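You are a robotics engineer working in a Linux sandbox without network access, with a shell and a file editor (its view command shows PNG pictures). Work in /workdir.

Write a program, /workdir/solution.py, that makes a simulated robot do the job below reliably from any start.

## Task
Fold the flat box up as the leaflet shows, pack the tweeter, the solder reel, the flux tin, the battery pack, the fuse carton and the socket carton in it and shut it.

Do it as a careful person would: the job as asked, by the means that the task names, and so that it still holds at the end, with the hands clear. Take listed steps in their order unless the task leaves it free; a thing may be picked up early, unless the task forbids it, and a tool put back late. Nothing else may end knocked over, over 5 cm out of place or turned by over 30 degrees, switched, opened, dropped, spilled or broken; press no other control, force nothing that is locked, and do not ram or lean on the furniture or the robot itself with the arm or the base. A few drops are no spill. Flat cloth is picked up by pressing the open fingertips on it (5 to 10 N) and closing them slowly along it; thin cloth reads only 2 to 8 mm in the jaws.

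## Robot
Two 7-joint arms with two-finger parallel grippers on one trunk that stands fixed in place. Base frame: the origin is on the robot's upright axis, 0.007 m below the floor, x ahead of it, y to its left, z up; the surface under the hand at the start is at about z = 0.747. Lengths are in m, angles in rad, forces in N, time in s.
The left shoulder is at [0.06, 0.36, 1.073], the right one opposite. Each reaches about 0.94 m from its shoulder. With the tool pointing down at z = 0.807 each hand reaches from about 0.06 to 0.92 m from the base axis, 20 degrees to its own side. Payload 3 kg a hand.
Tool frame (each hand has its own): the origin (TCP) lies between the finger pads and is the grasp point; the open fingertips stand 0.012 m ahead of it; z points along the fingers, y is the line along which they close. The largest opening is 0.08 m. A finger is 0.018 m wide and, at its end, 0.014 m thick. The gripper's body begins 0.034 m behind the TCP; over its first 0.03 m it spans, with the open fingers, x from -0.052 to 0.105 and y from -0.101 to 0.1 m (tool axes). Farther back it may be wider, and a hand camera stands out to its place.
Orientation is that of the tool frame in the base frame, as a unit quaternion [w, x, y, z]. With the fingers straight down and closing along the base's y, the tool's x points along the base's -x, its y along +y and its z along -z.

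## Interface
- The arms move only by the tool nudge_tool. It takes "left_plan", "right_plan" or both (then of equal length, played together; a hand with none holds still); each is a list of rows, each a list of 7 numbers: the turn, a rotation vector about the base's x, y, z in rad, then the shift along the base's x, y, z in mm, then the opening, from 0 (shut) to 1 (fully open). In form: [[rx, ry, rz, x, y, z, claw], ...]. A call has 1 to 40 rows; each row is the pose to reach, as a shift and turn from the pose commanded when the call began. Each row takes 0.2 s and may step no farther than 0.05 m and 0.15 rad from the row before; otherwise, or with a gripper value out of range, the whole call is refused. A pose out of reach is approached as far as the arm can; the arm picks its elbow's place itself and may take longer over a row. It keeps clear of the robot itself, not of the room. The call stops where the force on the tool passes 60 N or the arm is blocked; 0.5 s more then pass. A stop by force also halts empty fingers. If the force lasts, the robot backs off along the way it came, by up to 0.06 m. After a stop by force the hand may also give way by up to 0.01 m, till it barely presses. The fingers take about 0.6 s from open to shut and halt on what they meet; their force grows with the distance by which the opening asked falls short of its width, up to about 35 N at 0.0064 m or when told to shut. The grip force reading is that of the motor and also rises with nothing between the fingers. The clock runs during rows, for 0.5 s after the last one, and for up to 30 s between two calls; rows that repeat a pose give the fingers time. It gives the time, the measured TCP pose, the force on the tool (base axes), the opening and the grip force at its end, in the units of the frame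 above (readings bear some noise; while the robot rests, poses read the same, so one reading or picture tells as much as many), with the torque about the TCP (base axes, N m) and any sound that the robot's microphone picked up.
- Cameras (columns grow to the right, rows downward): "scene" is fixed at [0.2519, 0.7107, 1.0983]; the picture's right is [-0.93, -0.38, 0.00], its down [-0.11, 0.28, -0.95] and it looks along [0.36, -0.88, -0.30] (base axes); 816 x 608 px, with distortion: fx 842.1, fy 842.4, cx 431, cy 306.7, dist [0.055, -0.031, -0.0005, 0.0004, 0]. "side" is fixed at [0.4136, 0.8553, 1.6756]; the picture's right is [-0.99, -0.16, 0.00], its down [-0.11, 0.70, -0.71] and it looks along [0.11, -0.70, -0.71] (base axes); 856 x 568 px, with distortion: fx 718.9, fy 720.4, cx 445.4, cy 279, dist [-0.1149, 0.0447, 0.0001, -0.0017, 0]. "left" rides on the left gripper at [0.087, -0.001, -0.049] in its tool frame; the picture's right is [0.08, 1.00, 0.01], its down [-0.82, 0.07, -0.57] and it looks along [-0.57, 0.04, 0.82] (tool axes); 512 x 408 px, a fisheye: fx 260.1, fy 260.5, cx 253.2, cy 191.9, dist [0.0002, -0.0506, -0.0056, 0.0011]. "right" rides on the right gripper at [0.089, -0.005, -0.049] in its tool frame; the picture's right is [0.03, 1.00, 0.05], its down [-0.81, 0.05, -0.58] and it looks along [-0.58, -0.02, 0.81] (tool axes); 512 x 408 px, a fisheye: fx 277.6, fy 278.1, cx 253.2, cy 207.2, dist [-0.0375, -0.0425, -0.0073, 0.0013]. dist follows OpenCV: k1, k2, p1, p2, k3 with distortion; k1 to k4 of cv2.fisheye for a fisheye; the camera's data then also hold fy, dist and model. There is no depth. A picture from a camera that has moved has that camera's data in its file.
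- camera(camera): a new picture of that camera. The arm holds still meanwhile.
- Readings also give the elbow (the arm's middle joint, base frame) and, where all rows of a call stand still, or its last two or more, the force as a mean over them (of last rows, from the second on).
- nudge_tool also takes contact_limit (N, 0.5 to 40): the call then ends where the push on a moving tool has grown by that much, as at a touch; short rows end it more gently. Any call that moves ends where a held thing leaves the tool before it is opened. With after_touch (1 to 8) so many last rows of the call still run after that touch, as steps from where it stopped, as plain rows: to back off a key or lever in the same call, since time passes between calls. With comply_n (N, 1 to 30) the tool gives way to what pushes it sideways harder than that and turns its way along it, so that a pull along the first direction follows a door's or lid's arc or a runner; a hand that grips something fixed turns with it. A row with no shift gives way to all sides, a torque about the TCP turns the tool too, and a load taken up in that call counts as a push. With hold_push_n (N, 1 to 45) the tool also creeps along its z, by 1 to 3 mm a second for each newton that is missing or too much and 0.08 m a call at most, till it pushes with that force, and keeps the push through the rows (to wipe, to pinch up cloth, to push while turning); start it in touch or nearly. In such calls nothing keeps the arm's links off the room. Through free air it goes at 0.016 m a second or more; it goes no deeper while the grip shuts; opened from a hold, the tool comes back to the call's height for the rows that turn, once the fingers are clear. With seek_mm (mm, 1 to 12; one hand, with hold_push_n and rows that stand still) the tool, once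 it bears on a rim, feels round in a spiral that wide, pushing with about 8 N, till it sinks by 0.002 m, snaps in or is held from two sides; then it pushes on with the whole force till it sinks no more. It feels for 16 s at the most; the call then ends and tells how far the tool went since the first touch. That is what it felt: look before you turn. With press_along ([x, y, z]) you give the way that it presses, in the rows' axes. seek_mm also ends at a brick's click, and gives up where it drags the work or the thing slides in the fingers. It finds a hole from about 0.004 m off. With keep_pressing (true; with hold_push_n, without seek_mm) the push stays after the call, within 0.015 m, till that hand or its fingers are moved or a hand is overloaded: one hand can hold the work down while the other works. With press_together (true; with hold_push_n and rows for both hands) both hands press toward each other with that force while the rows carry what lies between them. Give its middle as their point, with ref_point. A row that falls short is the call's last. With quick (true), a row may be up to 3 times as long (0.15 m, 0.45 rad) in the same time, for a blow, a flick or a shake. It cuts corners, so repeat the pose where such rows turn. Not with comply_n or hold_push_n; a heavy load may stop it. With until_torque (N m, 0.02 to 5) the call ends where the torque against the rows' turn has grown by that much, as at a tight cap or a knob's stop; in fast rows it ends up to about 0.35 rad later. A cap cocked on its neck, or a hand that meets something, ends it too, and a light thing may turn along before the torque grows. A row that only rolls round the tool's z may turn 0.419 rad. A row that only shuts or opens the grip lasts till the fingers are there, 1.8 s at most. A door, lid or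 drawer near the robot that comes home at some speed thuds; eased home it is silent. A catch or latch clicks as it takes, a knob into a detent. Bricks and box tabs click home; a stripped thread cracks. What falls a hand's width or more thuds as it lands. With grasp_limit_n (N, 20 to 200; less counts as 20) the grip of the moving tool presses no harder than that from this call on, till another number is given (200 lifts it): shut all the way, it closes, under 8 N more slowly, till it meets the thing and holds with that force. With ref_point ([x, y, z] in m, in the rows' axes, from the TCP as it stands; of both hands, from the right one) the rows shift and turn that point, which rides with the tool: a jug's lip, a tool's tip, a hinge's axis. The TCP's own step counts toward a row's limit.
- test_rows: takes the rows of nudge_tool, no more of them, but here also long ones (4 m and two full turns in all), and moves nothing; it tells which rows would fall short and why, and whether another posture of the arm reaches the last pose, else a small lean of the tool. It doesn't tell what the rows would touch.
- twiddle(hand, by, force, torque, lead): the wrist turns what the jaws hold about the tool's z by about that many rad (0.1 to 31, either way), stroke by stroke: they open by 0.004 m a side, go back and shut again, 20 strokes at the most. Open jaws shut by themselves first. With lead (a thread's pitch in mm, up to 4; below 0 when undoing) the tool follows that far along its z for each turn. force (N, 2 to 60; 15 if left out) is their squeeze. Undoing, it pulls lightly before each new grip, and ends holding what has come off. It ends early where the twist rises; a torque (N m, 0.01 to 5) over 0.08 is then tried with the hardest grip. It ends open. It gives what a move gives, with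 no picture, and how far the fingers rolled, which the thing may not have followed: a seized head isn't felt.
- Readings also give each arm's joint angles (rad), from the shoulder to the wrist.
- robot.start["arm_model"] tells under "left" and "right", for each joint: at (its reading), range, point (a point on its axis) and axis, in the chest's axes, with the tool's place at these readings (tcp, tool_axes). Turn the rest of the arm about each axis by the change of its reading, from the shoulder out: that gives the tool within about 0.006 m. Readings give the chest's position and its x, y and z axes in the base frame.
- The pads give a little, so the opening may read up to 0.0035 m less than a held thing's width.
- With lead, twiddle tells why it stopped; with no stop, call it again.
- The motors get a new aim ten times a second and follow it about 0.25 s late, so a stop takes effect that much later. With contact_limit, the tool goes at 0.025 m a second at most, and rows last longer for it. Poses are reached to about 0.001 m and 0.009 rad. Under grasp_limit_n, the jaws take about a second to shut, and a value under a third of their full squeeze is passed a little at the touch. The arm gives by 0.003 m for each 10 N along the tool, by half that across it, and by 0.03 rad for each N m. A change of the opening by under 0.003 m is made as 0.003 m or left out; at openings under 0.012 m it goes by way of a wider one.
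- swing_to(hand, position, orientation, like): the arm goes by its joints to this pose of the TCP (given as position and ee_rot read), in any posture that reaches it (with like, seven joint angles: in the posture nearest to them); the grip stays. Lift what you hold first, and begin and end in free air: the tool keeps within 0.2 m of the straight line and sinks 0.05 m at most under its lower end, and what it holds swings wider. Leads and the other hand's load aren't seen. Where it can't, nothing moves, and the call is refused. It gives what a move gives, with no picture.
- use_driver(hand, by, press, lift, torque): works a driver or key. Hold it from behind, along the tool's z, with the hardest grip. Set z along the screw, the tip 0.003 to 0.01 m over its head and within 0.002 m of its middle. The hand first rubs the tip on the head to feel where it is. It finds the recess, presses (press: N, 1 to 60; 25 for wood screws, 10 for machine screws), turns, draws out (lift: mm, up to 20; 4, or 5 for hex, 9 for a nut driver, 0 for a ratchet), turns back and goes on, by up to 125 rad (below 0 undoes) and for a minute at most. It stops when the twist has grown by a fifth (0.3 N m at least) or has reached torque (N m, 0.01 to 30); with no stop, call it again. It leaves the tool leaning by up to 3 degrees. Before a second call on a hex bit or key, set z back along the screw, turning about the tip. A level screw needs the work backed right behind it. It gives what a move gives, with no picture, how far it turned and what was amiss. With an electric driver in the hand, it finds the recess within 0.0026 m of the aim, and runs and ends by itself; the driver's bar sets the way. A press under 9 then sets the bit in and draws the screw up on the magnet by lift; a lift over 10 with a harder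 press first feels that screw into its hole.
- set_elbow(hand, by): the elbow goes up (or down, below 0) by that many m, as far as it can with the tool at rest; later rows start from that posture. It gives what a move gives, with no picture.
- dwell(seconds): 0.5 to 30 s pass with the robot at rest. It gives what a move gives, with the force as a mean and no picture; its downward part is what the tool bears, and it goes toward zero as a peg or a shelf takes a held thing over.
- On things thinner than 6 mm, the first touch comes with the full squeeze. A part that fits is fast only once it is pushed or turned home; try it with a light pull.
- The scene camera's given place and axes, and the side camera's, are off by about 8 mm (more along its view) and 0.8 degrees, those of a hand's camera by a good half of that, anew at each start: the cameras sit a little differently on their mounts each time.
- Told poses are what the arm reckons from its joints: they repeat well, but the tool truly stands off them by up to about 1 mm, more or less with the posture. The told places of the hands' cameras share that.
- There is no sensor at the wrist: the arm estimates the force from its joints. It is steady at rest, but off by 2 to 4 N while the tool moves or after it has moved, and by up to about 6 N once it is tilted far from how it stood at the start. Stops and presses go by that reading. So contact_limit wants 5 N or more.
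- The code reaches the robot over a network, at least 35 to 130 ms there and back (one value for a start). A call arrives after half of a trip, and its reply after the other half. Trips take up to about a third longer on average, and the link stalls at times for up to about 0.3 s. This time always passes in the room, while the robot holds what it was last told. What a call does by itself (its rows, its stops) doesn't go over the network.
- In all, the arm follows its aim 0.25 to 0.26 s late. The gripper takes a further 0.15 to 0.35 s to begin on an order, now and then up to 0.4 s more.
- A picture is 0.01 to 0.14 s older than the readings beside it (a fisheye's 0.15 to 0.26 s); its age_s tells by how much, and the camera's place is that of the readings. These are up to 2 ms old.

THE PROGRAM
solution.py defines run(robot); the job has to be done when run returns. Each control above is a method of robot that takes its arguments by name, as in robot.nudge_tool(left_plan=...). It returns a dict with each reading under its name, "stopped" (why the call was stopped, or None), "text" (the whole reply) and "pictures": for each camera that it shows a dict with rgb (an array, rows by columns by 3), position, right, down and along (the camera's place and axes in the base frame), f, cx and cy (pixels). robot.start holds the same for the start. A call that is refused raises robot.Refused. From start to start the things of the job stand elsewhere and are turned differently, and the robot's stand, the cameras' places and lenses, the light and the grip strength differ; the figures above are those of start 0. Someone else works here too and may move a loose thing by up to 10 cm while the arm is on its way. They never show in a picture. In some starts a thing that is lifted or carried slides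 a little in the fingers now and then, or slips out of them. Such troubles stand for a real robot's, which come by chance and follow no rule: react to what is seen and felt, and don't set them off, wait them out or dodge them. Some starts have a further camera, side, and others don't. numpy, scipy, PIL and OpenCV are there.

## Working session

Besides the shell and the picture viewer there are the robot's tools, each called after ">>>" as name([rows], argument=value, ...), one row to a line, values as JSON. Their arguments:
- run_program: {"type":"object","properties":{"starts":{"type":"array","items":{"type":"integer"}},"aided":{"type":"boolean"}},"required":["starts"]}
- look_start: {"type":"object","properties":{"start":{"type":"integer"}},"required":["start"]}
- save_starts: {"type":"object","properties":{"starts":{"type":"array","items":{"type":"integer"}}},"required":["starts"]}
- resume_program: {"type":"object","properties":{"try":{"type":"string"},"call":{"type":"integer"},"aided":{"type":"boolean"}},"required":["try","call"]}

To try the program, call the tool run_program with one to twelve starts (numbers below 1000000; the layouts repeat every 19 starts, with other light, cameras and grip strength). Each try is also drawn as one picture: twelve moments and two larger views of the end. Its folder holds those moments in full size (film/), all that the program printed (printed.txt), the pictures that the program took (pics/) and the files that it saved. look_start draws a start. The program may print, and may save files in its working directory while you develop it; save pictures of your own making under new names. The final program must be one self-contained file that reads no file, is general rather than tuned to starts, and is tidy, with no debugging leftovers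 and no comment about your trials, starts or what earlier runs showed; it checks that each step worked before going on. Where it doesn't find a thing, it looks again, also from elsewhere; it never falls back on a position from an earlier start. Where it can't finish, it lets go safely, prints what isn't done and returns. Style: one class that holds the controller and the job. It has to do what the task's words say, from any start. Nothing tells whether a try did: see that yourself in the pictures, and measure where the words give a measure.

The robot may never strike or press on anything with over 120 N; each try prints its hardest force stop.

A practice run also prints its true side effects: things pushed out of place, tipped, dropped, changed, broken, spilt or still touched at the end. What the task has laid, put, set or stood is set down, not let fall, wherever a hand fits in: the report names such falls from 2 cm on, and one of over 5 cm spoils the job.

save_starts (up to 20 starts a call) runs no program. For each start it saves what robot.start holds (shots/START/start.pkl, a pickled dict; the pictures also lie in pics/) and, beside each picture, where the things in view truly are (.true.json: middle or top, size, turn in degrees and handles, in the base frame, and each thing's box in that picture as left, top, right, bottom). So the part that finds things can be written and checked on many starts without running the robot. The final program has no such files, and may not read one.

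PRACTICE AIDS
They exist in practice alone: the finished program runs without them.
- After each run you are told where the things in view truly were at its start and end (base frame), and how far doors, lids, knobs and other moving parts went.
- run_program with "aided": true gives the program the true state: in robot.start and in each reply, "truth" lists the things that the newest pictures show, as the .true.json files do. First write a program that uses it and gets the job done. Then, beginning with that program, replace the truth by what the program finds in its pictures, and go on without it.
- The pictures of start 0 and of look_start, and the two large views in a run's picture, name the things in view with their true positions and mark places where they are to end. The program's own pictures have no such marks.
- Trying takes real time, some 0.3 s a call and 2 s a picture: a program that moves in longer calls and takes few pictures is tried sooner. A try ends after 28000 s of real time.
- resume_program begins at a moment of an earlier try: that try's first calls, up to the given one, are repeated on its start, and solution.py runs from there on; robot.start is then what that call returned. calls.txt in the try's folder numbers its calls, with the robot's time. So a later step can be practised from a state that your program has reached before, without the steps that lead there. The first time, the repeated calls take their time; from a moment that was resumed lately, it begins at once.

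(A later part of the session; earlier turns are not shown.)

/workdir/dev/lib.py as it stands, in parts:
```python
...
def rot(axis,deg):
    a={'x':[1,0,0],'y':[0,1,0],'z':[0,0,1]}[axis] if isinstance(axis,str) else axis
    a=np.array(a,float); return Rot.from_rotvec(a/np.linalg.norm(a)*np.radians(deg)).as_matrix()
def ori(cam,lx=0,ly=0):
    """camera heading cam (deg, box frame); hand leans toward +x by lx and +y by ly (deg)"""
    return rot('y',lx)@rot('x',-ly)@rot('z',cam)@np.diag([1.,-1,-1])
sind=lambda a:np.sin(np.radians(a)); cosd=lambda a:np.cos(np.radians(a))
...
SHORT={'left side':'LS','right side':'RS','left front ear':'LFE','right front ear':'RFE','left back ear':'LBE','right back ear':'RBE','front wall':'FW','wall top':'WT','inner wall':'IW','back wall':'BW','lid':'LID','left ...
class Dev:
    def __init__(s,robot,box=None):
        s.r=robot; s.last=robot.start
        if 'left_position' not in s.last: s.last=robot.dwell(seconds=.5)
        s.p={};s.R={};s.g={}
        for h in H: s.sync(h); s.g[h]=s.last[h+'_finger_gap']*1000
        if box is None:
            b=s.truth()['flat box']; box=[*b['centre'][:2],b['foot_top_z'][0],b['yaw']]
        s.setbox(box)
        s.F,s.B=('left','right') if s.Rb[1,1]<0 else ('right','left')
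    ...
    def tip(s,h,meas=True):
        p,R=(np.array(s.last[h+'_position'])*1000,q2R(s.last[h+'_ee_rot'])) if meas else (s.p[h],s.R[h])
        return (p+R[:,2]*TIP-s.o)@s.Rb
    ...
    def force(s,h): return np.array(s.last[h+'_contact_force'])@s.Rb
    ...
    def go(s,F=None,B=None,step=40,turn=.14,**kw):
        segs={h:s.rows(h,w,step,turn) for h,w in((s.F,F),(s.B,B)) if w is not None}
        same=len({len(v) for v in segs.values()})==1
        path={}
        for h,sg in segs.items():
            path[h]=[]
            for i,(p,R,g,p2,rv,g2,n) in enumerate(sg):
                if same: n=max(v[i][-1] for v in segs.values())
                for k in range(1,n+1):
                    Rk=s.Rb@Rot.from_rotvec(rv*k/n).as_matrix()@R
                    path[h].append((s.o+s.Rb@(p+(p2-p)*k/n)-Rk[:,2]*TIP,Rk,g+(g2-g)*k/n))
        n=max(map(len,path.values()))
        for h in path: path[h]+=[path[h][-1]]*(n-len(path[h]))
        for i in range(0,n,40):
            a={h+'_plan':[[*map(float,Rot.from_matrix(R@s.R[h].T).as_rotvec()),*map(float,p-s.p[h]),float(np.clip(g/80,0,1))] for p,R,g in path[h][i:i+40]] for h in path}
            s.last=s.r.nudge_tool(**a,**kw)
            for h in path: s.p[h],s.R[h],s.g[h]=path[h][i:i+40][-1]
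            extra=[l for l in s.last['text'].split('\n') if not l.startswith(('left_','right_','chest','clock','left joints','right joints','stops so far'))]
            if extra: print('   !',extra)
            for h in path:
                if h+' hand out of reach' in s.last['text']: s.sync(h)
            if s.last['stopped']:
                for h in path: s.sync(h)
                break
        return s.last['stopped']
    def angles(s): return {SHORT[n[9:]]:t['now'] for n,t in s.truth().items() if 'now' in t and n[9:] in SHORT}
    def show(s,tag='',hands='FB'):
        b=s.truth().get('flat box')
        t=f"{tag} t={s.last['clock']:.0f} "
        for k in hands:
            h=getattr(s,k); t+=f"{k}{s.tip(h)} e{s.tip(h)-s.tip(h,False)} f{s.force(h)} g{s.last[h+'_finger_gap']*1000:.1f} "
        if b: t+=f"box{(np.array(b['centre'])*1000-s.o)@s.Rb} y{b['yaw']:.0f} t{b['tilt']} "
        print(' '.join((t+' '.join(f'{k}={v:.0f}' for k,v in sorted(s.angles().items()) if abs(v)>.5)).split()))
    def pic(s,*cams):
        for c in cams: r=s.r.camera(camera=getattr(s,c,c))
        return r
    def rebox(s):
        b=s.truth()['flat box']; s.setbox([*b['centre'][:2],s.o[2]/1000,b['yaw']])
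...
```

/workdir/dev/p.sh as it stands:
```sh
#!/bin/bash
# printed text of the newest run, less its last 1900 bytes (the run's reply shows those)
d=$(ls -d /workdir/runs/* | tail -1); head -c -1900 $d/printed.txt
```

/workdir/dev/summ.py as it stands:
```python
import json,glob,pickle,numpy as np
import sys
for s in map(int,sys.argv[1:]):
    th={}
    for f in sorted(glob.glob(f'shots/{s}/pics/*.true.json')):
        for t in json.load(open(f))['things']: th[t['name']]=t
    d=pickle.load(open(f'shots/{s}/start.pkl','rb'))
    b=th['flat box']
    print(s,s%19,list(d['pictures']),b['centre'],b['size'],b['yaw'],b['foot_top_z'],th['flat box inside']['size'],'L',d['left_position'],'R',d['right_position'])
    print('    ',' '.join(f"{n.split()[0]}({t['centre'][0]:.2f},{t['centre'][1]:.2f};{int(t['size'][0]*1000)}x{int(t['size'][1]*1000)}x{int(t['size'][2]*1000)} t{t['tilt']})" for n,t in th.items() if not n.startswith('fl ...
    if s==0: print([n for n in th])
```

>>> run_program(starts=[3], aided=true)

```text
start 3: the program ran to its end; ended at 62 s after 20 calls; force stops 1, the hardest at 60 N; side effects: none; picture: runs/020_start3/film.png
truly, at the start (base frame, m): flat box middle [0.514, 0.082, 0.746], turned 175.0 degrees; tweeter middle [0.592, 0.393, 0.756], turned -35.0 degrees; flat box inside top [0.514, 0.08, 0.748], turned 175.0 degrees; solder reel middle [0.49, 0.442, 0.755], turned 116.0 degrees; flux tin middle [0.684, -0.208, 0.753], turned 71.0 degrees; battery pack middle [0.442, 0.356, 0.753], turned 163.0 degrees; fuse carton middle [0.537, -0.282, 0.754], turned 49.0 degrees; socket carton middle [0.517, -0.361, 0.755], turned 120.0 degrees; flat box left lid wing middle [0.605, -0.133, 0.746], turned to 0.0 degrees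 (shut 90.0, open 0.0); flat box lid flap middle [0.488, -0.215, 0.746], turned to 0.0 degrees (shut 90.0, open 0.0); flat box lid middle [0.496, -0.121, 0.746], turned to 0.0 degrees (shut 90.0, open 0.0); flat box inner wall middle [0.528, 0.237, 0.746], turned to 0.0 degrees (shut 90.0, open 0.0); flat box right front ear middle [0.405, 0.199, 0.746], turned to -0.0 degrees (shut 90.0, open 0.0); flat box wall top middle [0.526, 0.211, 0.746], turned to -0.0 degrees (shut 90.0, open 0.0); flat box left back ear middle [0.624, -0.032, 0.746], turned to 0.0 degrees (shut 90.0, open 0.0); flat box front wall middle [0.524, 0.186, 0.746], turned to -0.0 degrees (shut 90.0, open 0.0)
truly, at the end (base frame, m): flat box middle [0.469, 0.082, 0.746], turned 179.0 degrees; tweeter middle [0.592, 0.393, 0.756], turned -35.0 degrees; flat box inside top [0.469, 0.08, 0.748], turned 179.0 degrees; solder reel middle [0.49, 0.442, 0.755], turned 116.0 degrees; flux tin middle [0.684, -0.208, 0.753], turned 71.0 degrees; battery pack middle [0.442, 0.356, 0.753], turned 163.0 degrees; fuse carton middle [0.537, -0.282, 0.754], turned 49.0 degrees; socket carton middle [0.517, -0.361, 0.755], turned 120.0 degrees; flat box right side middle [0.35, 0.084, 0.751], turned to 12.9 degrees (shut 90.0, open 0.0); flat box right front ear middle [0.353, 0.191, 0.752], turned to 0.9 degrees (shut 90.0, open 0.0); flat box left side middle [0.573, 0.08, 0.768], turned to 69.6 degrees (shut 90.0, open 0.0); flat box right back ear middle [0.349, -0.02, 0.752], turned to 1.0 degrees (shut 90.0, open 0.0); flat box left back ear middle [0.572, -0.024, 0.767], turned to -1.0 degrees (shut 90.0, open 0.0); flat box front wall middle [0.471, 0.186, 0.746], turned to 0.0 degrees (shut 90.0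, open 0.0); flat box left front ear middle [0.576, 0.186, 0.767], turned to -1.0 degrees (shut 90.0, open 0.0); flat box wall top middle [0.471, 0.212, 0.746], turned to 0.9 degrees (shut 90.0, open 0.0)
truly, parts that move: flat box left lid wing turns from 90 (shut) to 0 (open) degrees: 0 at the start, 0 to 0 on the way, -0 at the end; flat box lid flap turns from 90 (shut) to 0 (open) degrees: 0 at the start, 0 to 0 on the way, 0 at the end; flat box lid turns from 90 (shut) to 0 (open) degrees: 0 at the start, 0 to 0 on the way, 0 at the end; flat box inner wall turns from 90 (shut) to 0 (open) degrees: 0 at the start, 0 to 0 on the way, 0 at the end; flat box right front ear turns from 90 (shut) to 0 (open) degrees: -0 at the start, -0 to 2.4 on the way, 0.9 at the end; flat box wall top turns from 90 (shut) to 0 (open) degrees: -0 at the start, -0 to 0.9 on the way, 0.9 at the end; flat box left back ear turns from 90 (shut) to 0 (open) degrees: 0 at the start, -3.7 to 1.4 on the way, -1 at the end; flat box front wall turns from 90 (shut) to 0 (open) degrees: -0 at the start, -0 to 0.5 on the way, 0 at the end
pre t=9 F[194.6 -0.7 0.2] e[ 4.1 -0.7 0.7] f[12.5 0.2 6.6] g78.8 B[-194.5 1.6 1. ] e[-4. 1.6 1.5] f[-9.3 -1.9 -1.1] g79.0 box[-0.1 1. 2. ] y175 t0
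lift t=10 box[-0.1 1. 4. ] y175 t1
half t=12 box[-0.1 1. 8. ] y175 t3 LBE=1 RBE=1 RFE=1
   ! ['right hand out of reach, approached as far as the arm can: row 3 (row 3: the arm is stretched; short by 0.006 m and 0.07 rad)']
cycle t=14 F[195.7 3.5 2.5] e[ 5.2 3.5 -1.5] f[12.9 -0.6 1. ] g78.8 B[-193.2 11.7 5.5] e[0. 0. 0.] f[-10.9 -0.2 -0.7] g78.8 box[ 1. 0.1 10. ] y174 t3 LBE=1 RBE=1 RFE=1
half t=16 box[ 2.1 -0.8 12. ] y175 t5 LBE=1 RBE=1 RFE=2 RS=-1 RW=1
   ! ['right hand out of reach, approached as far as the arm can: row 3 (row 3: the arm is stretched; short by 0.006 m and 0.087 rad)']
cycle t=18 F[196.6 8.5 5.5] e[6.1 8.5 1.5] f[16.3 0.1 4.9] g78.5 B[-190. 10.9 4.5] e[0. 0. 0.] f[-16.7 -0.7 -2.6] g78.5 box[ 3.2 -1.7 14. ] y174 t6 LBE=1 LFE=1 RBE=1 RFE=2 RS=-1 RW=1
buckle t=20 F[195. 8. 12.2] e[11.5 8. 3. ] f[28.9 -4.2 12.6] g77.1 B[-187.5 -0.5 11.1] e[-4. -0.5 1.9] f[-22.4 -1.8 -2.1] g77.9 box[ 5.2 -2.6 3. ] y174 t1 BW=1 LBE=1 LFE=1 LS=14 RBE=1 RFE=1 RS=14
   ! ['stopped in row 7 (right hand): the force on the tool passed its limit at 60 N (the readings are from after the stop); the commanded pose is now the measured one']
a t=22 F[176.3 9.3 18.9] e[0. 0. 0.] f[ 3.3 -0.7 -1.8] g79.6 B[-170.4 -3.6 29.4] e[0. 0. 0.] f[-2.5 -0.2 1.2] g79.6 box[-16.8 -3.5 5. ] y175 t2 BW=1 LBE=1 LFE=1 LS=90 RBE=1 RFE=1 RS=20
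push97 t=25 F[155.1 0. 22. ] e[6.2 0. 0.4] f[21.9 0. 7.1] g77.9 B[-156.1 1.7 25.5] e[-7.2 1.7 3.9] f[-18.2 -1.4 4.3] g78.3 box[-29.2 0.5 1. ] y175 t0 LBE=-4 LFE=-4 LS=139 RBE=1 RFE=1 RS=32
released t=26 box[-24.1 -0.1 1. ] y175 t0 LBE=-1 LFE=-1 LS=105 RBE=1 RFE=1 RS=13
push92 t=29 F[141.8 0.1 27.8] e[-1.4 0.1 0.7] f[ 1.3 1.1 -1.2] g80.0 B[-142.2 -0.5 26.2] e[ 1. -0.5 -0.8] f[-0.9 -1.6 0.2] g80.0 box[31.9 2.8 1. ] y178 t0 LBE=-1 LFE=-1 LS=78 RBE=1 RFE=1 RS=13
released t=30 box[31.9 2.8 1. ] y178 t0 LBE=-1 LFE=-1 LS=73 RBE=1 RFE=1 RS=13
push86 t=34 F[134.7 0.2 32.2] e[-1.6 0.2 0.7] f[ 2. -1. -0.7] g80.0 B[-135.6 -0.3 31. ] e[ 0.7 -0.3 -0.5] f[-3.4 -2.8 1.6] g80.0 box[44.8 3.9 1. ] y179 t0 LBE=-1 LFE=-1 LS=71 RBE=1 RFE=1 RS=13
released t=36 box[44.8 3.9 1. ] y179 t0 LBE=-1 LFE=-1 LS=70 RBE=1 RFE=1 RS=13 WT=1
wait t=41 box[44.8 3.9 1. ] y179 t0 LBE=-1 LFE=-1 LS=70 RBE=1 RFE=1 RS=13 WT=1
wait t=62 box[44.8 3.9 1. ] y179 t0 LBE=-1 LFE=-1 LS=70 RBE=1 RFE=1 RS=13 WT=1
```

```bash
cd /workdir; dev/p.sh
```

```text
pre t=9 F[194.6 -0.7 0.2] e[ 4.1 -0.7 0.7] f[12.5 0.2 6.6] g78.8 B[-194.5 1.6 1. ] e[-4. 1.6 1.5] f[-9.3 -1.9 -1.1] g79.0 box[-0.1 1. 2. ] y175 t0
lift t=10 box[-0.1 1. 4. ] y175 t1
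half t=12 box[-0.1 1. 8. ] y175 t3 LBE=1 RBE=1 RFE=1
   ! ['right hand out of reach, approached as far as the arm can: row 3 (row 3: the arm is stretched; short by 0.006 m and 0.07 rad)']
cycle t=14 F[195.7 3.5 2.5] e[ 5.2 3.5 -1.5] f[12.9 -0.6 1. ] g78.8 B[-193.2 11.7 5.5] e[0. 0. 0.] f[-10.9 -0.2 -0.7] g78.8 box[ 1. 0.1 10. ] y174 t3 LBE=1 RBE=1 RFE=1
half t=16 bo
```

```bash
cd /workdir
cat runs/020_start3/calls.txt | cut -c1-100 | tail -12
cat > solution.py <<'E'
import sys; sys.path.insert(0,'/workdir/dev')
from lib import *
def run(robot):
    d=Dev(robot)
    def W(s,x,z,a=0,Y=-30):
        R=ori(-90*s,-a*s); return (np.array([s*x,Y,z])-R@np.array([0,52,0.]),R,80)
    d.go(F=[d.tip(d.F)+[0,0,50]],B=[d.tip(d.B)+[0,0,50]])
    d.go(F=[W(1,150,70)],B=[([-65,20,70],ori(90),0)])
    d.go(F=[W(1,150,10)],B=[[-65,20,12]])
    d.go(F=[W(1,147,1)],B=[[-65,20,-7]],step=4)
    def L(t,pre): return (96.5+45.5*cosd(t)-pre,max(1,45.5*sind(t)-9))
    def watch(tag):
        o=[]
        for w in(0,.5,1,2,4):
            if w: d.last=robot.dwell(seconds=w)
            o.append(d.angles()['RS'])
        print(tag,o)
    d.go(F=[W(1,*L(t,p)) for t,p in((13,4),(20,6),(30,6),(45,4))],step=4); d.show('45')
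    d.go(F=[W(1,145,15)],step=8); watch('rel')
    d.go(F=[W(1,125,20),W(1,117,25)],step=6); d.show('60','F')
    d.go(F=[W(1,140,25)],step=30); watch('rel')
    for x,a,hold in((106,0,0),(97,0,0),(97,0,20),(88,8,0)):
        d.go(F=[W(1,x,30,a)],step=6)
        if hold: d.last=robot.dwell(seconds=hold)
        print('push',d.angles()['RS'],d.force(d.F))
        d.go(F=[W(1,130,30)],step=45); watch('rel')
    d.show()
E
```

```text
9 16.4 s nudge_tool
10 17.6 s nudge_tool
11 20.2 s nudge_tool
12 22.2 s nudge_tool
13 24.6 s nudge_tool
14 26.0 s nudge_tool
15 28.8 s nudge_tool
16 30.3 s nudge_tool
17 34.0 s nudge_tool
18 35.7 s nudge_tool
19 41.3 s dwell
20 61.8 s dwell
```

>>> resume_program(try="020_start3", call=19, aided=true)

```text
start 3: the program ran to its end; ended at 142 s after 41 calls; force stops 1, the hardest at 60 N; side effects: spares is still touched; picture: runs/021_start3/film.png
truly, at the start (base frame, m): flat box middle [0.514, 0.082, 0.746], turned 175.0 degrees; tweeter middle [0.592, 0.393, 0.756], turned -35.0 degrees; flat box inside top [0.514, 0.08, 0.748], turned 175.0 degrees; solder reel middle [0.49, 0.442, 0.755], turned 116.0 degrees; flux tin middle [0.684, -0.208, 0.753], turned 71.0 degrees; battery pack middle [0.442, 0.356, 0.753], turned 163.0 degrees; fuse carton middle [0.537, -0.282, 0.754], turned 49.0 degrees; socket carton middle [0.517, -0.361, 0.755], turned 120.0 degrees; flat box left lid wing middle [0.605, -0.133, 0.746], turned to 0.0 degrees (shut 90.0, open 0.0); flat box lid flap middle [0.488, -0.215, 0.746], turned to 0.0 degrees (shut 90.0, open 0.0); flat box lid middle [0.496, -0.121, 0.746], turned to 0.0 degrees (shut 90.0, open 0.0); flat box inner wall middle [0.528, 0.237, 0.746],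 turned to 0.0 degrees (shut 90.0, open 0.0); flat box right front ear middle [0.405, 0.199, 0.746], turned to -0.0 degrees (shut 90.0, open 0.0); flat box wall top middle [0.526, 0.211, 0.746], turned to -0.0 degrees (shut 90.0, open 0.0); flat box left back ear middle [0.624, -0.032, 0.746], turned to 0.0 degrees (shut 90.0, open 0.0); flat box front wall middle [0.524, 0.186, 0.746], turned to -0.0 degrees (shut 90.0, open 0.0)
truly, at the end (base frame, m): flat box middle [0.474, 0.083, 0.746], turned 178.0 degrees; tweeter middle [0.592, 0.393, 0.756], turned -35.0 degrees; flat box inside top [0.474, 0.081, 0.748], turned 178.0 degrees; solder reel middle [0.49, 0.442, 0.755], turned 116.0 degrees; flux tin middle [0.684, -0.208, 0.753], turned 71.0 degrees; battery pack middle [0.442, 0.356, 0.753], turned 163.0 degrees; fuse carton middle [0.537, -0.282, 0.754], turned 49.0 degrees; socket carton middle [0.517, -0.361, 0.755], turned 120.0 degrees; flat box left side middle [0.578, 0.08, 0.768], turned to 69.6 degrees (shut 90.0, open 0.0); flat box right side middle [0.356, 0.087, 0.753], turned to 16.9 degrees (shut 90.0, open 0.0); flat box left back ear middle [0.575, -0.024, 0.767], turned to -1.0 degrees (shut 90.0, open 0.0); flat box back wall middle [0.47, -0.021, 0.746], turned to 0.0 degrees (shut 90.0, open 0.0); flat box right front ear middle [0.359, 0.194, 0.753], turned to 0.9 degrees (shut 90.0, open 0.0); flat box left front ear middle [0.582, 0.187, 0.767], turned to -1.0 degrees (shut 90.0, open 0.0); flat box front wall middle [0.477, 0.187, 0.746], turned to 0.0 degrees (shut 90.0, open 0.0); flat box right back ear middle [0.353, -0.017, 0.753], turned to 1.0 degrees (shut 90.0, open 0.0)
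truly, parts that move: flat box left lid wing turns from 90 (shut) to 0 (open) degrees: 0 at the start, 0 to 0 on the way, -0 at the end; flat box lid flap turns from 90 (shut) to 0 (open) degrees: 0 at the start, 0 to 0 on the way, 0 at the end; flat box lid turns from 90 (shut) to 0 (open) degrees: 0 at the start, 0 to 0 on the way, 0 at the end; flat box inner wall turns from 90 (shut) to 0 (open) degrees: 0 at the start, 0 to 0 on the way, 0 at the end; flat box right front ear turns from 90 (shut) to 0 (open) degrees: -0 at the start, -0 to 2.4 on the way, 0.9 at the end; flat box wall top turns from 90 (shut) to 0 (open) degrees: -0 at the start, -0 to 0.9 on the way, 0.9 at the end; flat box left back ear turns from 90 (shut) to 0 (open) degrees: 0 at the start, -3.7 to 1.4 on the way, -1 at the end; flat box front wall turns from 90 (shut) to 0 (open) degrees: -0 at the start, -0 to 0.5 on the way, 0 at the end
45 t=49 F[179.1 -30.6 22.4] e[ 2.5 -0.6 -0.8] f[ 7.9 -0.3 -1.8] g79.4 B[-67.5 18.9 2.7] e[-2.5 -1.1 9.7] f[-2.2 0.1 16.4] g0.0 box[-4. -0.1 1. ] y179 t0 LBE=-1 LFE=-1 LS=70 RBE=1 RFE=1 RS=44
rel [18.4, 18.4, 18.4, 18.4, 18.4]
60 t=62 F[169.2 -29.8 25.2] e[0.2 0.2 0.2] f[ 1.6 0.3 -1. ] g80.0 box[-6. -1.1 1. ] y178 t0 LBE=-1 LFE=-1 LS=70 RBE=1 RFE=1 RS=17
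rel [16.9, 16.9, 16.9, 16.9, 16.9]
push 16.9 [2.4 0.6 0.4]
rel [16.9, 16.9, 16.9, 16.9, 16.9]
push 16.9 [ 2.8  1.5 -0.2]
rel [16.9, 16.9, 16.9, 16.9, 16.9]
push 16.9 [2.6 0.8 0.9]
rel [16.9, 16.9, 16.9, 16.9, 16.9]
push 16.9 [ 1.  -0.9  0.6]
rel [16.9, 16.9, 16.9, 16.9, 16.9]
t=142 F[182.5 -29.7 29.8] e[ 0.5 0.3 -0.2] f[ 0.9 -0.1 -0.6] g80.0 B[-67. 18.2 2.8] e[-2. -1.8 9.8] f[-3. -1.7 17.2] g0.0 box[-5. -1.1 1. ] y178 t0 LBE=-1 LFE=-1 LS=70 RBE=1 RFE=1 RS=17
```

```bash
cd /workdir; cat > solution.py <<'E'
import sys; sys.path.insert(0,'/workdir/dev')
from lib import *
def run(robot):
    d=Dev(robot)
    def W(s,x,z,a=0,Y=-30):
        R=ori(-90*s,-a*s); return (np.array([s*x,Y,z])-R@np.array([0,52,0.]),R,80)
    d.go(F=[W(1,150,30),W(1,147,2)])
    def L(t,pre): return (96.5+45.5*cosd(t)-pre,max(1,45.5*sind(t)-11))
    def watch(tag):
        o=[]
        for w in(0,.5,1,2,4):
            if w: d.last=robot.dwell(seconds=w)
            o.append(d.angles()['RS'])
        print(tag,o)
    def push(t,hold=0):
        t0=d.angles()['RS']
        d.go(F=[W(1,*L(t0,-4))])
        d.go(F=[W(1,*L(u,4 if u<60 else 1),max(0,u-95)*.6) for u in np.linspace(t0,t,6)],step=5)
        if hold: d.last=robot.dwell(seconds=hold)
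        print('push',d.angles()['RS'],d.force(d.F),d.tip(d.F)-d.tip(d.F,False),d.last[d.F+'_finger_gap'])
        d.go(F=[W(1,*L(t*.35,-4))],step=45); watch('rel')
    push(60); push(75); push(90); push(90,20); push(90); push(110); push(125)
    d.show()
E
```

```text
(no output)
```

>>> resume_program(try="021_start3", call=41, aided=true)

```text
start 3: the program ran to its end; ended at 207 s after 51 calls; force stops 0; side effects: spares is still touched; picture: runs/022_start3/film.png
truly, at the start (base frame, m): flat box middle [0.514, 0.082, 0.746], turned 175.0 degrees; tweeter middle [0.592, 0.393, 0.756], turned -35.0 degrees; flat box inside top [0.514, 0.08, 0.748], turned 175.0 degrees; solder reel middle [0.49, 0.442, 0.755], turned 116.0 degrees; flux tin middle [0.684, -0.208, 0.753], turned 71.0 degrees; battery pack middle [0.442, 0.356, 0.753], turned 163.0 degrees; fuse carton middle [0.537, -0.282, 0.754], turned 49.0 degrees; socket carton middle [0.517, -0.361, 0.755], turned 120.0 degrees; flat box left lid wing middle [0.605, -0.133, 0.746], turned to 0.0 degrees (shut 90.0, open 0.0); flat box lid flap middle [0.488, -0.215, 0.746], turned to 0.0 degrees (shut 90.0, open 0.0); flat box lid middle [0.496, -0.121, 0.746], turned to 0.0 degrees (shut 90.0, open 0.0); flat box inner wall middle [0.528, 0.237, 0.746], turned to 0.0 degrees (shut 90.0, open 0.0); flat box right front ear middle [0.405, 0.199, 0.746], turned to -0.0 degrees (shut 90.0, open 0.0); flat box wall top middle [0.526, 0.211, 0.746], turned to -0.0 degrees (shut 90.0, open 0.0); flat box left back ear middle [0.624, -0.032, 0.746], turned to 0.0 degrees (shut 90.0, open 0.0); flat box front wall middle [0.524, 0.186, 0.746], turned to -0.0 degrees (shut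 90.0, open 0.0)
truly, at the end (base frame, m): flat box middle [0.476, 0.084, 0.746], turned 177.0 degrees; tweeter middle [0.592, 0.393, 0.756], turned -35.0 degrees; flat box inside top [0.476, 0.083, 0.748], turned 177.0 degrees; solder reel middle [0.49, 0.442, 0.755], turned 116.0 degrees; battery pack middle [0.442, 0.356, 0.753], turned 163.0 degrees; socket carton middle [0.517, -0.361, 0.755], turned 120.0 degrees; flat box left side middle [0.58, 0.079, 0.768], turned to 69.6 degrees (shut 90.0, open 0.0); flat box right side middle [0.372, 0.09, 0.768], turned to 68.6 degrees (shut 90.0, open 0.0); flat box left back ear middle [0.576, -0.024, 0.767], turned to -1.0 degrees (shut 90.0, open 0.0); flat box back wall middle [0.471, -0.02, 0.746], turned to 0.0 degrees (shut 90.0, open 0.0); flat box right front ear middle [0.376, 0.196, 0.767], turned to -1.0 degrees (shut 90.0, open 0.0); flat box left front ear middle [0.586, 0.186, 0.767], turned to -1.0 degrees (shut 90.0, open 0.0); flat box front wall middle [0.481, 0.189, 0.746], turned to 0.0 degrees (shut 90.0, open 0.0); flat box right back ear middle [0.366, -0.014, 0.767], turned to -1.1 degrees (shut 90.0, open 0.0); flat box wall top middle [0.483, 0.214, 0.746], turned to 0.8 degrees (shut 90.0, open 0.0); flat box inner wall middle [0.484, 0.24, 0.747], turned to 0.6 degrees (shut 90.0, open 0.0)
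truly, parts that move: flat box left lid wing turns from 90 (shut) to 0 (open) degrees: 0 at the start, 0 to 0 on the way, 0 at the end; flat box lid flap turns from 90 (shut) to 0 (open) degrees: 0 at the start, 0 to 0 on the way, 0 at the end; flat box lid turns from 90 (shut) to 0 (open) degrees: 0 at the start, 0 to 0 on the way, 0 at the end; flat box inner wall turns from 90 (shut) to 0 (open) degrees: 0 at the start, 0 to 0.6 on the way, 0.6 at the end; flat box right front ear turns from 90 (shut) to 0 (open) degrees: -0 at the start, -3 to 0.9 on the way, -1 at the end; flat box wall top turns from 90 (shut) to 0 (open) degrees: -0 at the start, -0 to 0.9 on the way, 0.8 at the end; flat box left back ear turns from 90 (shut) to 0 (open) degrees: 0 at the start, -1 to 0 on the way, -1 at the end; flat box front wall turns from 90 (shut) to 0 (open) degrees: -0 at the start, -0 to -0 on the way, 0 at the end
push 58.9 [ 7.3 -0.4 -1.4] [ 1.8 -0.7 -0.9] 0.0794
rel [26.4, 26.4, 26.4, 26.4, 26.4]
push 75.4 [ 6.3  0.  -1.3] [ 1.7  0.1 -0.1] 0.0796
rel [35.3, 35.3, 35.3, 35.3, 35.3]
push 92.1 [7.9 2.3 0.5] [ 1.5 -0.   0. ] 0.0794
rel [44.3, 44.3, 44.3, 44.3, 44.3]
push 92.6 [ 5.6 -0.7  2. ] [ 1.2 -0.2  0.1] 0.0796
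rel [53.8, 53.8, 53.8, 53.8, 53.8]
push 92.7 [ 6.4 -0.2 -0.5] [ 1.4  0.1 -0.5] 0.0796
rel [53.8, 53.8, 53.8, 53.8, 53.8]
push 119.1 [ 6.5  0.3 -0.5] [ 2.2 -0.4 -0.9] 0.0796
rel [59.9, 59.9, 59.9, 59.9, 59.9]
push 136.0 [10.2 -1.2  0.9] [ 3.1 -0.1  0.2] 0.0792
rel [68.7, 68.6, 68.6, 68.6, 68.6]
t=207 F[185.1 -30.3 20.4] e[-0.3 -0.3 -0.1] f[ 1.7 -0. 0. ] g80.0 B[-62.5 17.6 2.7] e[ 0.3 -0.9 -0.1] f[-3. -2.3 18.1] g0.0 box[-2. -1.1 1. ] y177 t0 LBE=-1 LFE=-1 LS=70 RBE=-1 RFE=-1 RS=69 WT=1
```

```bash
cd /workdir
cat > solution.py <<'E'
import sys; sys.path.insert(0,'/workdir/dev')
from lib import *
def run(robot):
    d=Dev(robot)
    def W(s,x,z,a=0,Y=-30):
        R=ori(-90*s,-a*s); return (np.array([s*x,Y,z])-R@np.array([0,52,0.]),R,80)
    def L(t,pre): return (96.5+45.5*cosd(t)-pre,max(1,45.5*sind(t)-11))
    def push(t,hold=0):
        t0=d.angles()['RS']
        d.go(F=[W(1,*L(u,4 if u<60 else 1),max(0,u-95)*.6) for u in np.linspace(t0,t,6)],step=8)
        while hold: d.last=robot.dwell(seconds=min(hold,30)); hold-=min(hold,30)
        print('push',d.angles()['RS'],d.force(d.F),d.tip(d.F)-d.tip(d.F,False),d.last[d.F+'_finger_gap'])
        d.go(F=[W(1,*L(60,-4))],step=45); print('rel',d.angles()['RS'])
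    for h in(5,5,10,20,60): push(125,h)
    d.last=robot.dwell(seconds=30);print('rel',d.angles()['RS'])
    push(135)
    d.show()
E
```

```text
(no output)
```

>>> resume_program(try="022_start3", call=92, aided=true)

```text
start 3: the program ran to its end; ended at 364 s after 19 calls; force stops 1, the hardest at 60 N; side effects: spares is still touched; picture: runs/023_start3/film.png
truly, at the start (base frame, m): flat box middle [0.514, 0.082, 0.746], turned 175.0 degrees; tweeter middle [0.592, 0.393, 0.756], turned -35.0 degrees; flat box inside top [0.514, 0.08, 0.748], turned 175.0 degrees; solder reel middle [0.49, 0.442, 0.755], turned 116.0 degrees; flux tin middle [0.684, -0.208, 0.753], turned 71.0 degrees; battery pack middle [0.442, 0.356, 0.753], turned 163.0 degrees; fuse carton middle [0.537, -0.282, 0.754], turned 49.0 degrees; socket carton middle [0.517, -0.361, 0.755], turned 120.0 degrees; flat box left lid wing middle [0.605, -0.133, 0.746], turned to 0.0 degrees (shut 90.0, open 0.0); flat box lid flap middle [0.488, -0.215, 0.746], turned to 0.0 degrees (shut 90.0, open 0.0); flat box lid middle [0.496, -0.121, 0.746], turned to 0.0 degrees (shut 90.0, open 0.0); flat box inner wall middle [0.528, 0.237, 0.746], turned to 0.0 degrees (shut 90.0, open 0.0); flat box right front ear middle [0.405, 0.199, 0.746], turned to -0.0 degrees (shut 90.0, open 0.0); flat box wall top middle [0.526, 0.211, 0.746], turned to -0.0 degrees (shut 90.0, open 0.0); flat box left back ear middle [0.624, -0.032, 0.746], turned to 0.0 degrees (shut 90.0, open 0.0); flat box front wall middle [0.524, 0.186, 0.746], turned to -0.0 degrees (shut 90.0, open 0.0)
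truly, at the end (base frame, m): flat box middle [0.483, 0.084, 0.746], turned 176.0 degrees; tweeter middle [0.592, 0.393, 0.756], turned -35.0 degrees; flat box inside top [0.483, 0.083, 0.748], turned 176.0 degrees; solder reel middle [0.49, 0.442, 0.755], turned 116.0 degrees; flux tin middle [0.684, -0.208, 0.753], turned 71.0 degrees; battery pack middle [0.442, 0.356, 0.753], turned 163.0 degrees; fuse carton middle [0.537, -0.282, 0.754], turned 49.0 degrees; socket carton middle [0.517, -0.361, 0.755], turned 120.0 degrees; flat box left side middle [0.587, 0.077, 0.768], turned to 69.6 degrees (shut 90.0, open 0.0); flat box right side middle [0.383, 0.091, 0.769], turned to 81.9 degrees (shut 90.0, open 0.0); flat box left back ear middle [0.58, -0.026, 0.767], turned to -1.0 degrees (shut 90.0, open 0.0); flat box back wall middle [0.476, -0.02, 0.746], turned to -0.0 degrees (shut 90.0, open 0.0); flat box right front ear middle [0.39, 0.198, 0.769], turned to -1.2 degrees (shut 90.0, open 0.0); flat box left front ear middle [0.595, 0.184, 0.767], turned to -1.0 degrees (shut 90.0, open 0.0); flat box front wall middle [0.49, 0.188, 0.746], turned to 0.1 degrees (shut 90.0, open 0.0); flat box right back ear middle [0.376, -0.012, 0.769], turned to -1.2 degrees (shut 90.0, open 0.0)
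truly, parts that move: flat box left lid wing turns from 90 (shut) to 0 (open) degrees: 0 at the start, 0 to 0 on the way, 0 at the end; flat box lid flap turns from 90 (shut) to 0 (open) degrees: 0 at the start, 0 to 0 on the way, 0 at the end; flat box lid turns from 90 (shut) to 0 (open) degrees: 0 at the start, 0 to 0 on the way, 0 at the end; flat box inner wall turns from 90 (shut) to 0 (open) degrees: 0 at the start, 0 to 0 on the way, 0 at the end; flat box right front ear turns from 90 (shut) to 0 (open) degrees: -0 at the start, -8 to 0.9 on the way, -1.2 at the end; flat box wall top turns from 90 (shut) to 0 (open) degrees: -0 at the start, -0 to -0 on the way, -0 at the end; flat box left back ear turns from 90 (shut) to 0 (open) degrees: 0 at the start, -1 to 0 on the way, -1 at the end; flat box front wall turns from 90 (shut) to 0 (open) degrees: -0 at the start, -0 to 0.1 on the way, 0.1 at the end
push 138.3 [ 9.1 -0.3  2.6] [ 2.8 -0.  -0.2] 0.0792
rel 80.8
push 137.2 [9.5 0.3 1.7] [3.2 0.7 0.2] 0.0792
rel 81.3
push 137.1 [ 9.1 -0.5  1.1] [3.2 0.3 0.2] 0.0792
rel 81.3
push 137.4 [ 8.1 -0.3  2.3] [2.5 0.5 0.1] 0.0792
rel 81.5
push 136.8 [ 7.8 -1.2  0.9] [2.2 0.3 0.3] 0.0794
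rel 81.6
rel 81.5
   ! ['stopped in row 13 (right hand): the force on the tool passed its limit at 60 N (the readings are from after the stop); the commanded pose is now the measured one']
push 135.9 [0.9 1.6 5.1] [0. 0. 0.] 0.0796
rel 81.9
t=364 F[175.9 -30.9 27.4] e[ 0.7 -0.9 -1. ] f[-0.4 0.3 0.3] g80.0 B[-61. 18.1 3. ] e[-0.2 0.6 0.2] f[ 0.5 -1.3 -1.5] g0.0 box[-7. -0.4 1. ] y176 t0 LBE=-1 LFE=-1 LS=70 RBE=-1 RFE=-1 RS=82
```

```bash
cd /workdir
python3 dev/summ.py 0 1 2 3 4 5 6 7 8 9 10 11 12 13 14 15 16 17 18 | sed -e "s/\['scene'.*'\] //" -e 's/ L .*//' -e 's/;[0-9x]* t[0-9]*//g' -e 's/\[0.[0-9]*, 0.[0-9]*, 0.0[0-9]*\]//g'
```

```text
0 0 [0.524, 0.015, 0.748]  165.0 [0.747, 0.75] [0.166, 0.126]
     tweeter(0.66,-0.31) solder(0.64,0.26) flux(0.46,0.22) battery(0.79,0.12) fuse(0.51,-0.40) socket(0.58,-0.43)
['flat box', 'tweeter', 'flat box inside', 'solder reel', 'flux tin', 'battery pack', 'fuse carton', 'socket carton', 'flat box lid flap', 'flat box left lid wing', 'flat box lid', 'flat box back wall', 'flat box left back ear', 'flat box right lid wing', 'flat box right back ear', 'flat box inner wall']
1 1 [0.558, 0.194, 0.75]  145.0 [0.748, 0.751] [0.166, 0.126]
     tweeter(0.53,-0.25) solder(0.56,0.43) flux(0.45,-0.30) battery(0.38,0.33) fuse(0.64,0.43) socket(0.65,-0.37)
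2 2 [0.519, -0.024, 0.74]  -169.0 [0.738, 0.741] [0.166, 0.126]
     tweeter(0.42,0.28) solder(0.73,0.28) flux(0.61,0.24) battery(0.56,-0.47) fuse(0.74,-0.35) socket(0.70,-0.45) blue(0.61,0.46)
3 3 [0.514, 0.082, 0.746]  175.0 [0.745, 0.748] [0.166, 0.126]
     tweeter(0.59,0.39) solder(0.49,0.44) flux(0.68,-0.21) battery(0.44,0.36) fuse(0.54,-0.28) socket(0.52,-0.36)
4 4 [0.599, 0.006, 0.748]  143.0 [0.747, 0.75] [0.166, 0.126]
     tweeter(0.52,-0.36) solder(0.69,-0.28) flux(0.51,0.28) battery(0.46,0.17) fuse(0.42,-0.33) socket(0.80,0.26) green(0.57,0.46) yellow(0.46,0.45)
5 5 [0.532, 0.061, 0.736]  -176.0 [0.735, 0.738] [0.166, 0.126]
     tweeter(0.59,0.36) solder(0.68,-0.21) flux(0.50,0.29) battery(0.39,-0.28) fuse(0.61,0.29) socket(0.55,-0.31)
6 6 [0.477, -0.091, 0.751]  160.0 [0.75, 0.753] [0.166, 0.126]
     tweeter(0.52,-0.49) solder(0.52,0.14) flux(0.35,-0.45) battery(0.66,0.14) fuse(0.47,0.29) socket(0.63,-0.31)
7 7 [0.509, 0.093, 0.742]  161.0 [0.741, 0.744] [0.166, 0.126]
     tweeter(0.61,0.30) solder(0.61,-0.34) flux(0.41,0.28) battery(0.53,-0.41) fuse(0.49,-0.34) socket(0.59,0.40)
8 8 [0.703, -0.104, 0.742]  169.0 [0.741, 0.744] [0.166, 0.126]
     tweeter(0.63,0.23) solder(0.51,-0.14) flux(0.81,0.16) battery(0.54,0.02) fuse(0.91,-0.40) socket(0.65,-0.46)
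9 9 [0.527, 0.016, 0.74]  -160.0 [0.738, 0.741] [0.166, 0.126]
     tweeter(0.58,0.39) solder(0.45,0.22) flux(0.43,-0.26) battery(0.40,0.44) fuse(0.64,-0.40) socket(0.51,-0.43) leaflet(0.83,0.10)
10 10 [0.612, -0.056, 0.748]  171.0 [0.746, 0.749] [0.166, 0.126]
     tweeter(0.63,0.29) solder(0.56,0.18) flux(0.72,0.24) battery(0.44,-0.16) fuse(0.49,-0.46) socket(0.76,-0.43)
11 11 [0.539, -0.021, 0.734]  167.0 [0.732, 0.735] [0.166, 0.126]
     tweeter(0.66,0.20) solder(0.59,0.19) flux(0.56,0.26) battery(0.67,-0.24) fuse(0.35,-0.33) socket(0.59,-0.46)
12 12 [0.527, -0.051, 0.741]  174.0 [0.739, 0.742] [0.166, 0.126]
     tweeter(0.69,-0.34) solder(0.40,-0.42) flux(0.44,0.27) battery(0.52,-0.44) fuse(0.71,0.14) socket(0.50,0.16)
13 13 [0.555, 0.038, 0.732]  -12.0 [0.73, 0.733] [0.166, 0.126]
     tweeter(0.69,-0.28) solder(0.80,0.33) flux(0.44,0.28) battery(0.51,0.42) fuse(0.56,-0.33) socket(0.64,-0.42)
14 14 [0.672, -0.007, 0.744]  -180.0 [0.742, 0.745] [0.166, 0.126]
     tweeter(0.49,0.07) solder(0.52,-0.25) flux(0.53,-0.44) battery(0.68,0.28) fuse(0.58,0.30) socket(0.79,-0.33)
15 15 [0.625, -0.066, 0.749]  -172.0 [0.747, 0.75] [0.166, 0.126]
     tweeter(0.51,0.23) solder(0.69,-0.44) flux(0.76,0.14) battery(0.55,-0.49) fuse(0.66,0.27) socket(0.50,-0.30)
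16 16 [0.563, 0.021, 0.742]  -173.0 [0.74, 0.743] [0.166, 0.126]
     tweeter(0.63,-0.32) solder(0.48,0.33) flux(0.56,-0.40) battery(0.65,-0.41) fuse(0.58,0.41) socket(0.41,0.27)
17 17 [0.537, 0.028, 0.733]  -178.0 [0.731, 0.734] [0.166, 0.126]
     tweeter(0.38,-0.39) solder(0.48,0.30) flux(0.77,0.23) battery(0.62,-0.36) fuse(0.40,-0.22) socket(0.69,0.33)
18 18 [0.567, 0.058, 0.739]  137.0 [0.737, 0.74] [0.166, 0.126]
     tweeter(0.49,0.31) solder(0.66,-0.33) flux(0.74,-0.34) battery(0.76,0.31) fuse(0.66,0.33) socket(0.49,-0.38) blue(0.56,0.42)
```

```bash
cd /workdir; python3 - <<'E'
s=open('dev/lib.py').read()
s=s.replace("""        for i in range(0,n,40):
            a={h+'_plan'""","""        g=[gap(*[path[h][i] if h in path else (s.p[h],s.R[h],s.g[h]) for h in H]) for i in range(n)]
        gm=np.min(g,0)
        if gm[0]<20 or gm[1]<185: print('   ~ clearance',gm)
        if gm[0]<3: raise RuntimeError('hands would touch')
        for i in range(0,n,40):
            a={h+'_plan'""")
s=s.replace("class Dev:","""SPH=np.array([(0,0,-135,47),(0,0,-190,52),(0,0,-250,52),(0,60,-122,30)]+[(0,y,z,r) for y in(-75,-50,-25,0,25,50,75) for z,r in((-85,31),(-58,26))]+[(94,0,-59,20),(60,0,-80,14)],float)
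def gap(a,b):
    A,B=[p+SPH[:,:3]@R.T for p,R,g in(a,b)]
    return (np.linalg.norm(A[:,None]-B[None],axis=2)-SPH[:,3,None]-SPH[None,:,3]).min(),np.linalg.norm(a[0]-a[1][:,2]*210-b[0]+b[1][:,2]*210)
class Dev:""")
s=s.replace("for k,v in sorted(s.angles().items()) if abs(v)>.5","for k,v in sorted(s.angles().items()) if abs(v-s.seen.get(k,0))>1.5 and not s.seen.update({k:v})")
s=s.replace("s.p={};s.R={};s.g={}","s.p={};s.R={};s.g={};s.seen={}")
s+='''    def wait(s,t): s.last=s.r.dwell(seconds=t)
'''
open('dev/lib.py','w').write(s)
E
cat > dev/steps.py <<'E'
from lib import *
def pair(d,Y,hinge,length,tag):
    """both side walls or both wings"""
    E=hinge+length
    def W(s,x,z,a=0,ly=0,yaw=0):
        R=rot('z',-s*yaw)@ori(-90*s,-a*s,ly); return (np.array([s*x,Y,z])-R@np.array([0,53.5,0.]),R,80)
    def both(way,**kw): d.go(F=[W(1,*w) for w in way],B=[W(-1,*w) for w in way],**kw)
    both([(E+8,60),(E+8,10)]); both([(E+8,-.5)],step=4)
    X=E-4.5
    both([(X,-.5),(X,4)],step=4); d.show('pre')
    for k in range(2):
        both([(X+1,4,0,0,10),(X+1,4,0,12,10),(X,4,0,12,0),(X+1,4,0,12,-10),(X+1,4,0,-12,-10),(X,4,0,-12,0),(X+1,4,0,-12,10),(X+1,4,0,0,10),(X,4)]); d.show('cycle','')
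    def L(t,pre,a): return (hinge+length*cosd(t)-pre,max(2,length*sind(t)-9),a)
    both([L(0,4,8),L(14,8,8)],step=2); d.show('buckle')
    for t,pre,a in((25,6,6),(35,5,3),(50,3.5,0)):
        both([L(t,pre,a)],step=3); d.show(f'arc{t}')
    z=length*.58
    for x in(12,2,-8,-18,-z+1):
        both([(hinge+x,z)],step=4); d.show(f'in{x:.0f}')
    d.wait(5)
    both([(hinge+20,z)],step=8); both([(hinge+20,70)]); d.show(tag,'')
def pin(d,x,y,lean=0,z=3):
    R=ori(90,0,lean)
    d.go(B=[([x,y,70],R,80),[x,y,z+9]]); d.go(B=[[x,y,z-9]],step=4)
def ear(d,k,s,e,top=132):
    """k hand, s side, e=-1 front +1 back"""
    R=ori(90*e,0,10*e)
    def P(f,z=24,off=0):
        dv=np.array([-s*sind(f),e*cosd(f)]); n=np.array([s*cosd(f),e*sind(f)])
        c=np.array([s*102,e*78.4])+42*dv+n*(off+1.5+3+11*abs(cosd(f))+6*abs(sind(f)))
        return ([*c,z],R,0)
    go=lambda w,**kw:d.go(**{k:w},**kw)
    go([P(0,70,8),P(0,24,8)])
    go([P(f) for f in np.linspace(0,top,10)],step=12); d.show('ear',k)
    d.wait(4)
    go([P(f) for f in(110,90,70)]+[P(70,70)],step=20); d.show('  ->','')
E
cat > solution.py <<'E'
import sys; sys.path.insert(0,'/workdir/dev')
from steps import *
def run(robot):
    d=Dev(robot)
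    d.go(F=[([200,-120,150],ori(-90),80)],B=[([0,50,100],ori(90),80)])
    # carry to the canonical place
    def W(s,x,z,dx=0,dy=0,yaw=0):
        Q=rot('z',yaw); return (Q@np.array([s*(x+53.5),0,z])+[dx,60+dy,0],Q@ori(-90*s),80)
    def both(way,**kw): d.go(F=[W(1,*w) for w in way],B=[W(-1,*w) for w in way],**kw)
    d.go(B=[W(-1,150,40)]); both([(150,40),(150,10)]); both([(150,-.5),(138.5,-.5),(138.5,1)],step=4)
    both([(138.5,1,50,45,5)],step=15); both([(150,1,50,45,5),(150,40,50,45,5)],step=10); d.show('moved',''); d.rebox()
    pair(d,0,96.5,45.5,'sides'); d.rebox()
    d.go(F=[([130,-150,70],ori(-90,0,-10),0)])
    pin(d,0,50,12)
    ear(d,'F',1,-1); ear(d,'F',-1,-1)
    d.pic('scene')
E
```

```text
(no output)
```

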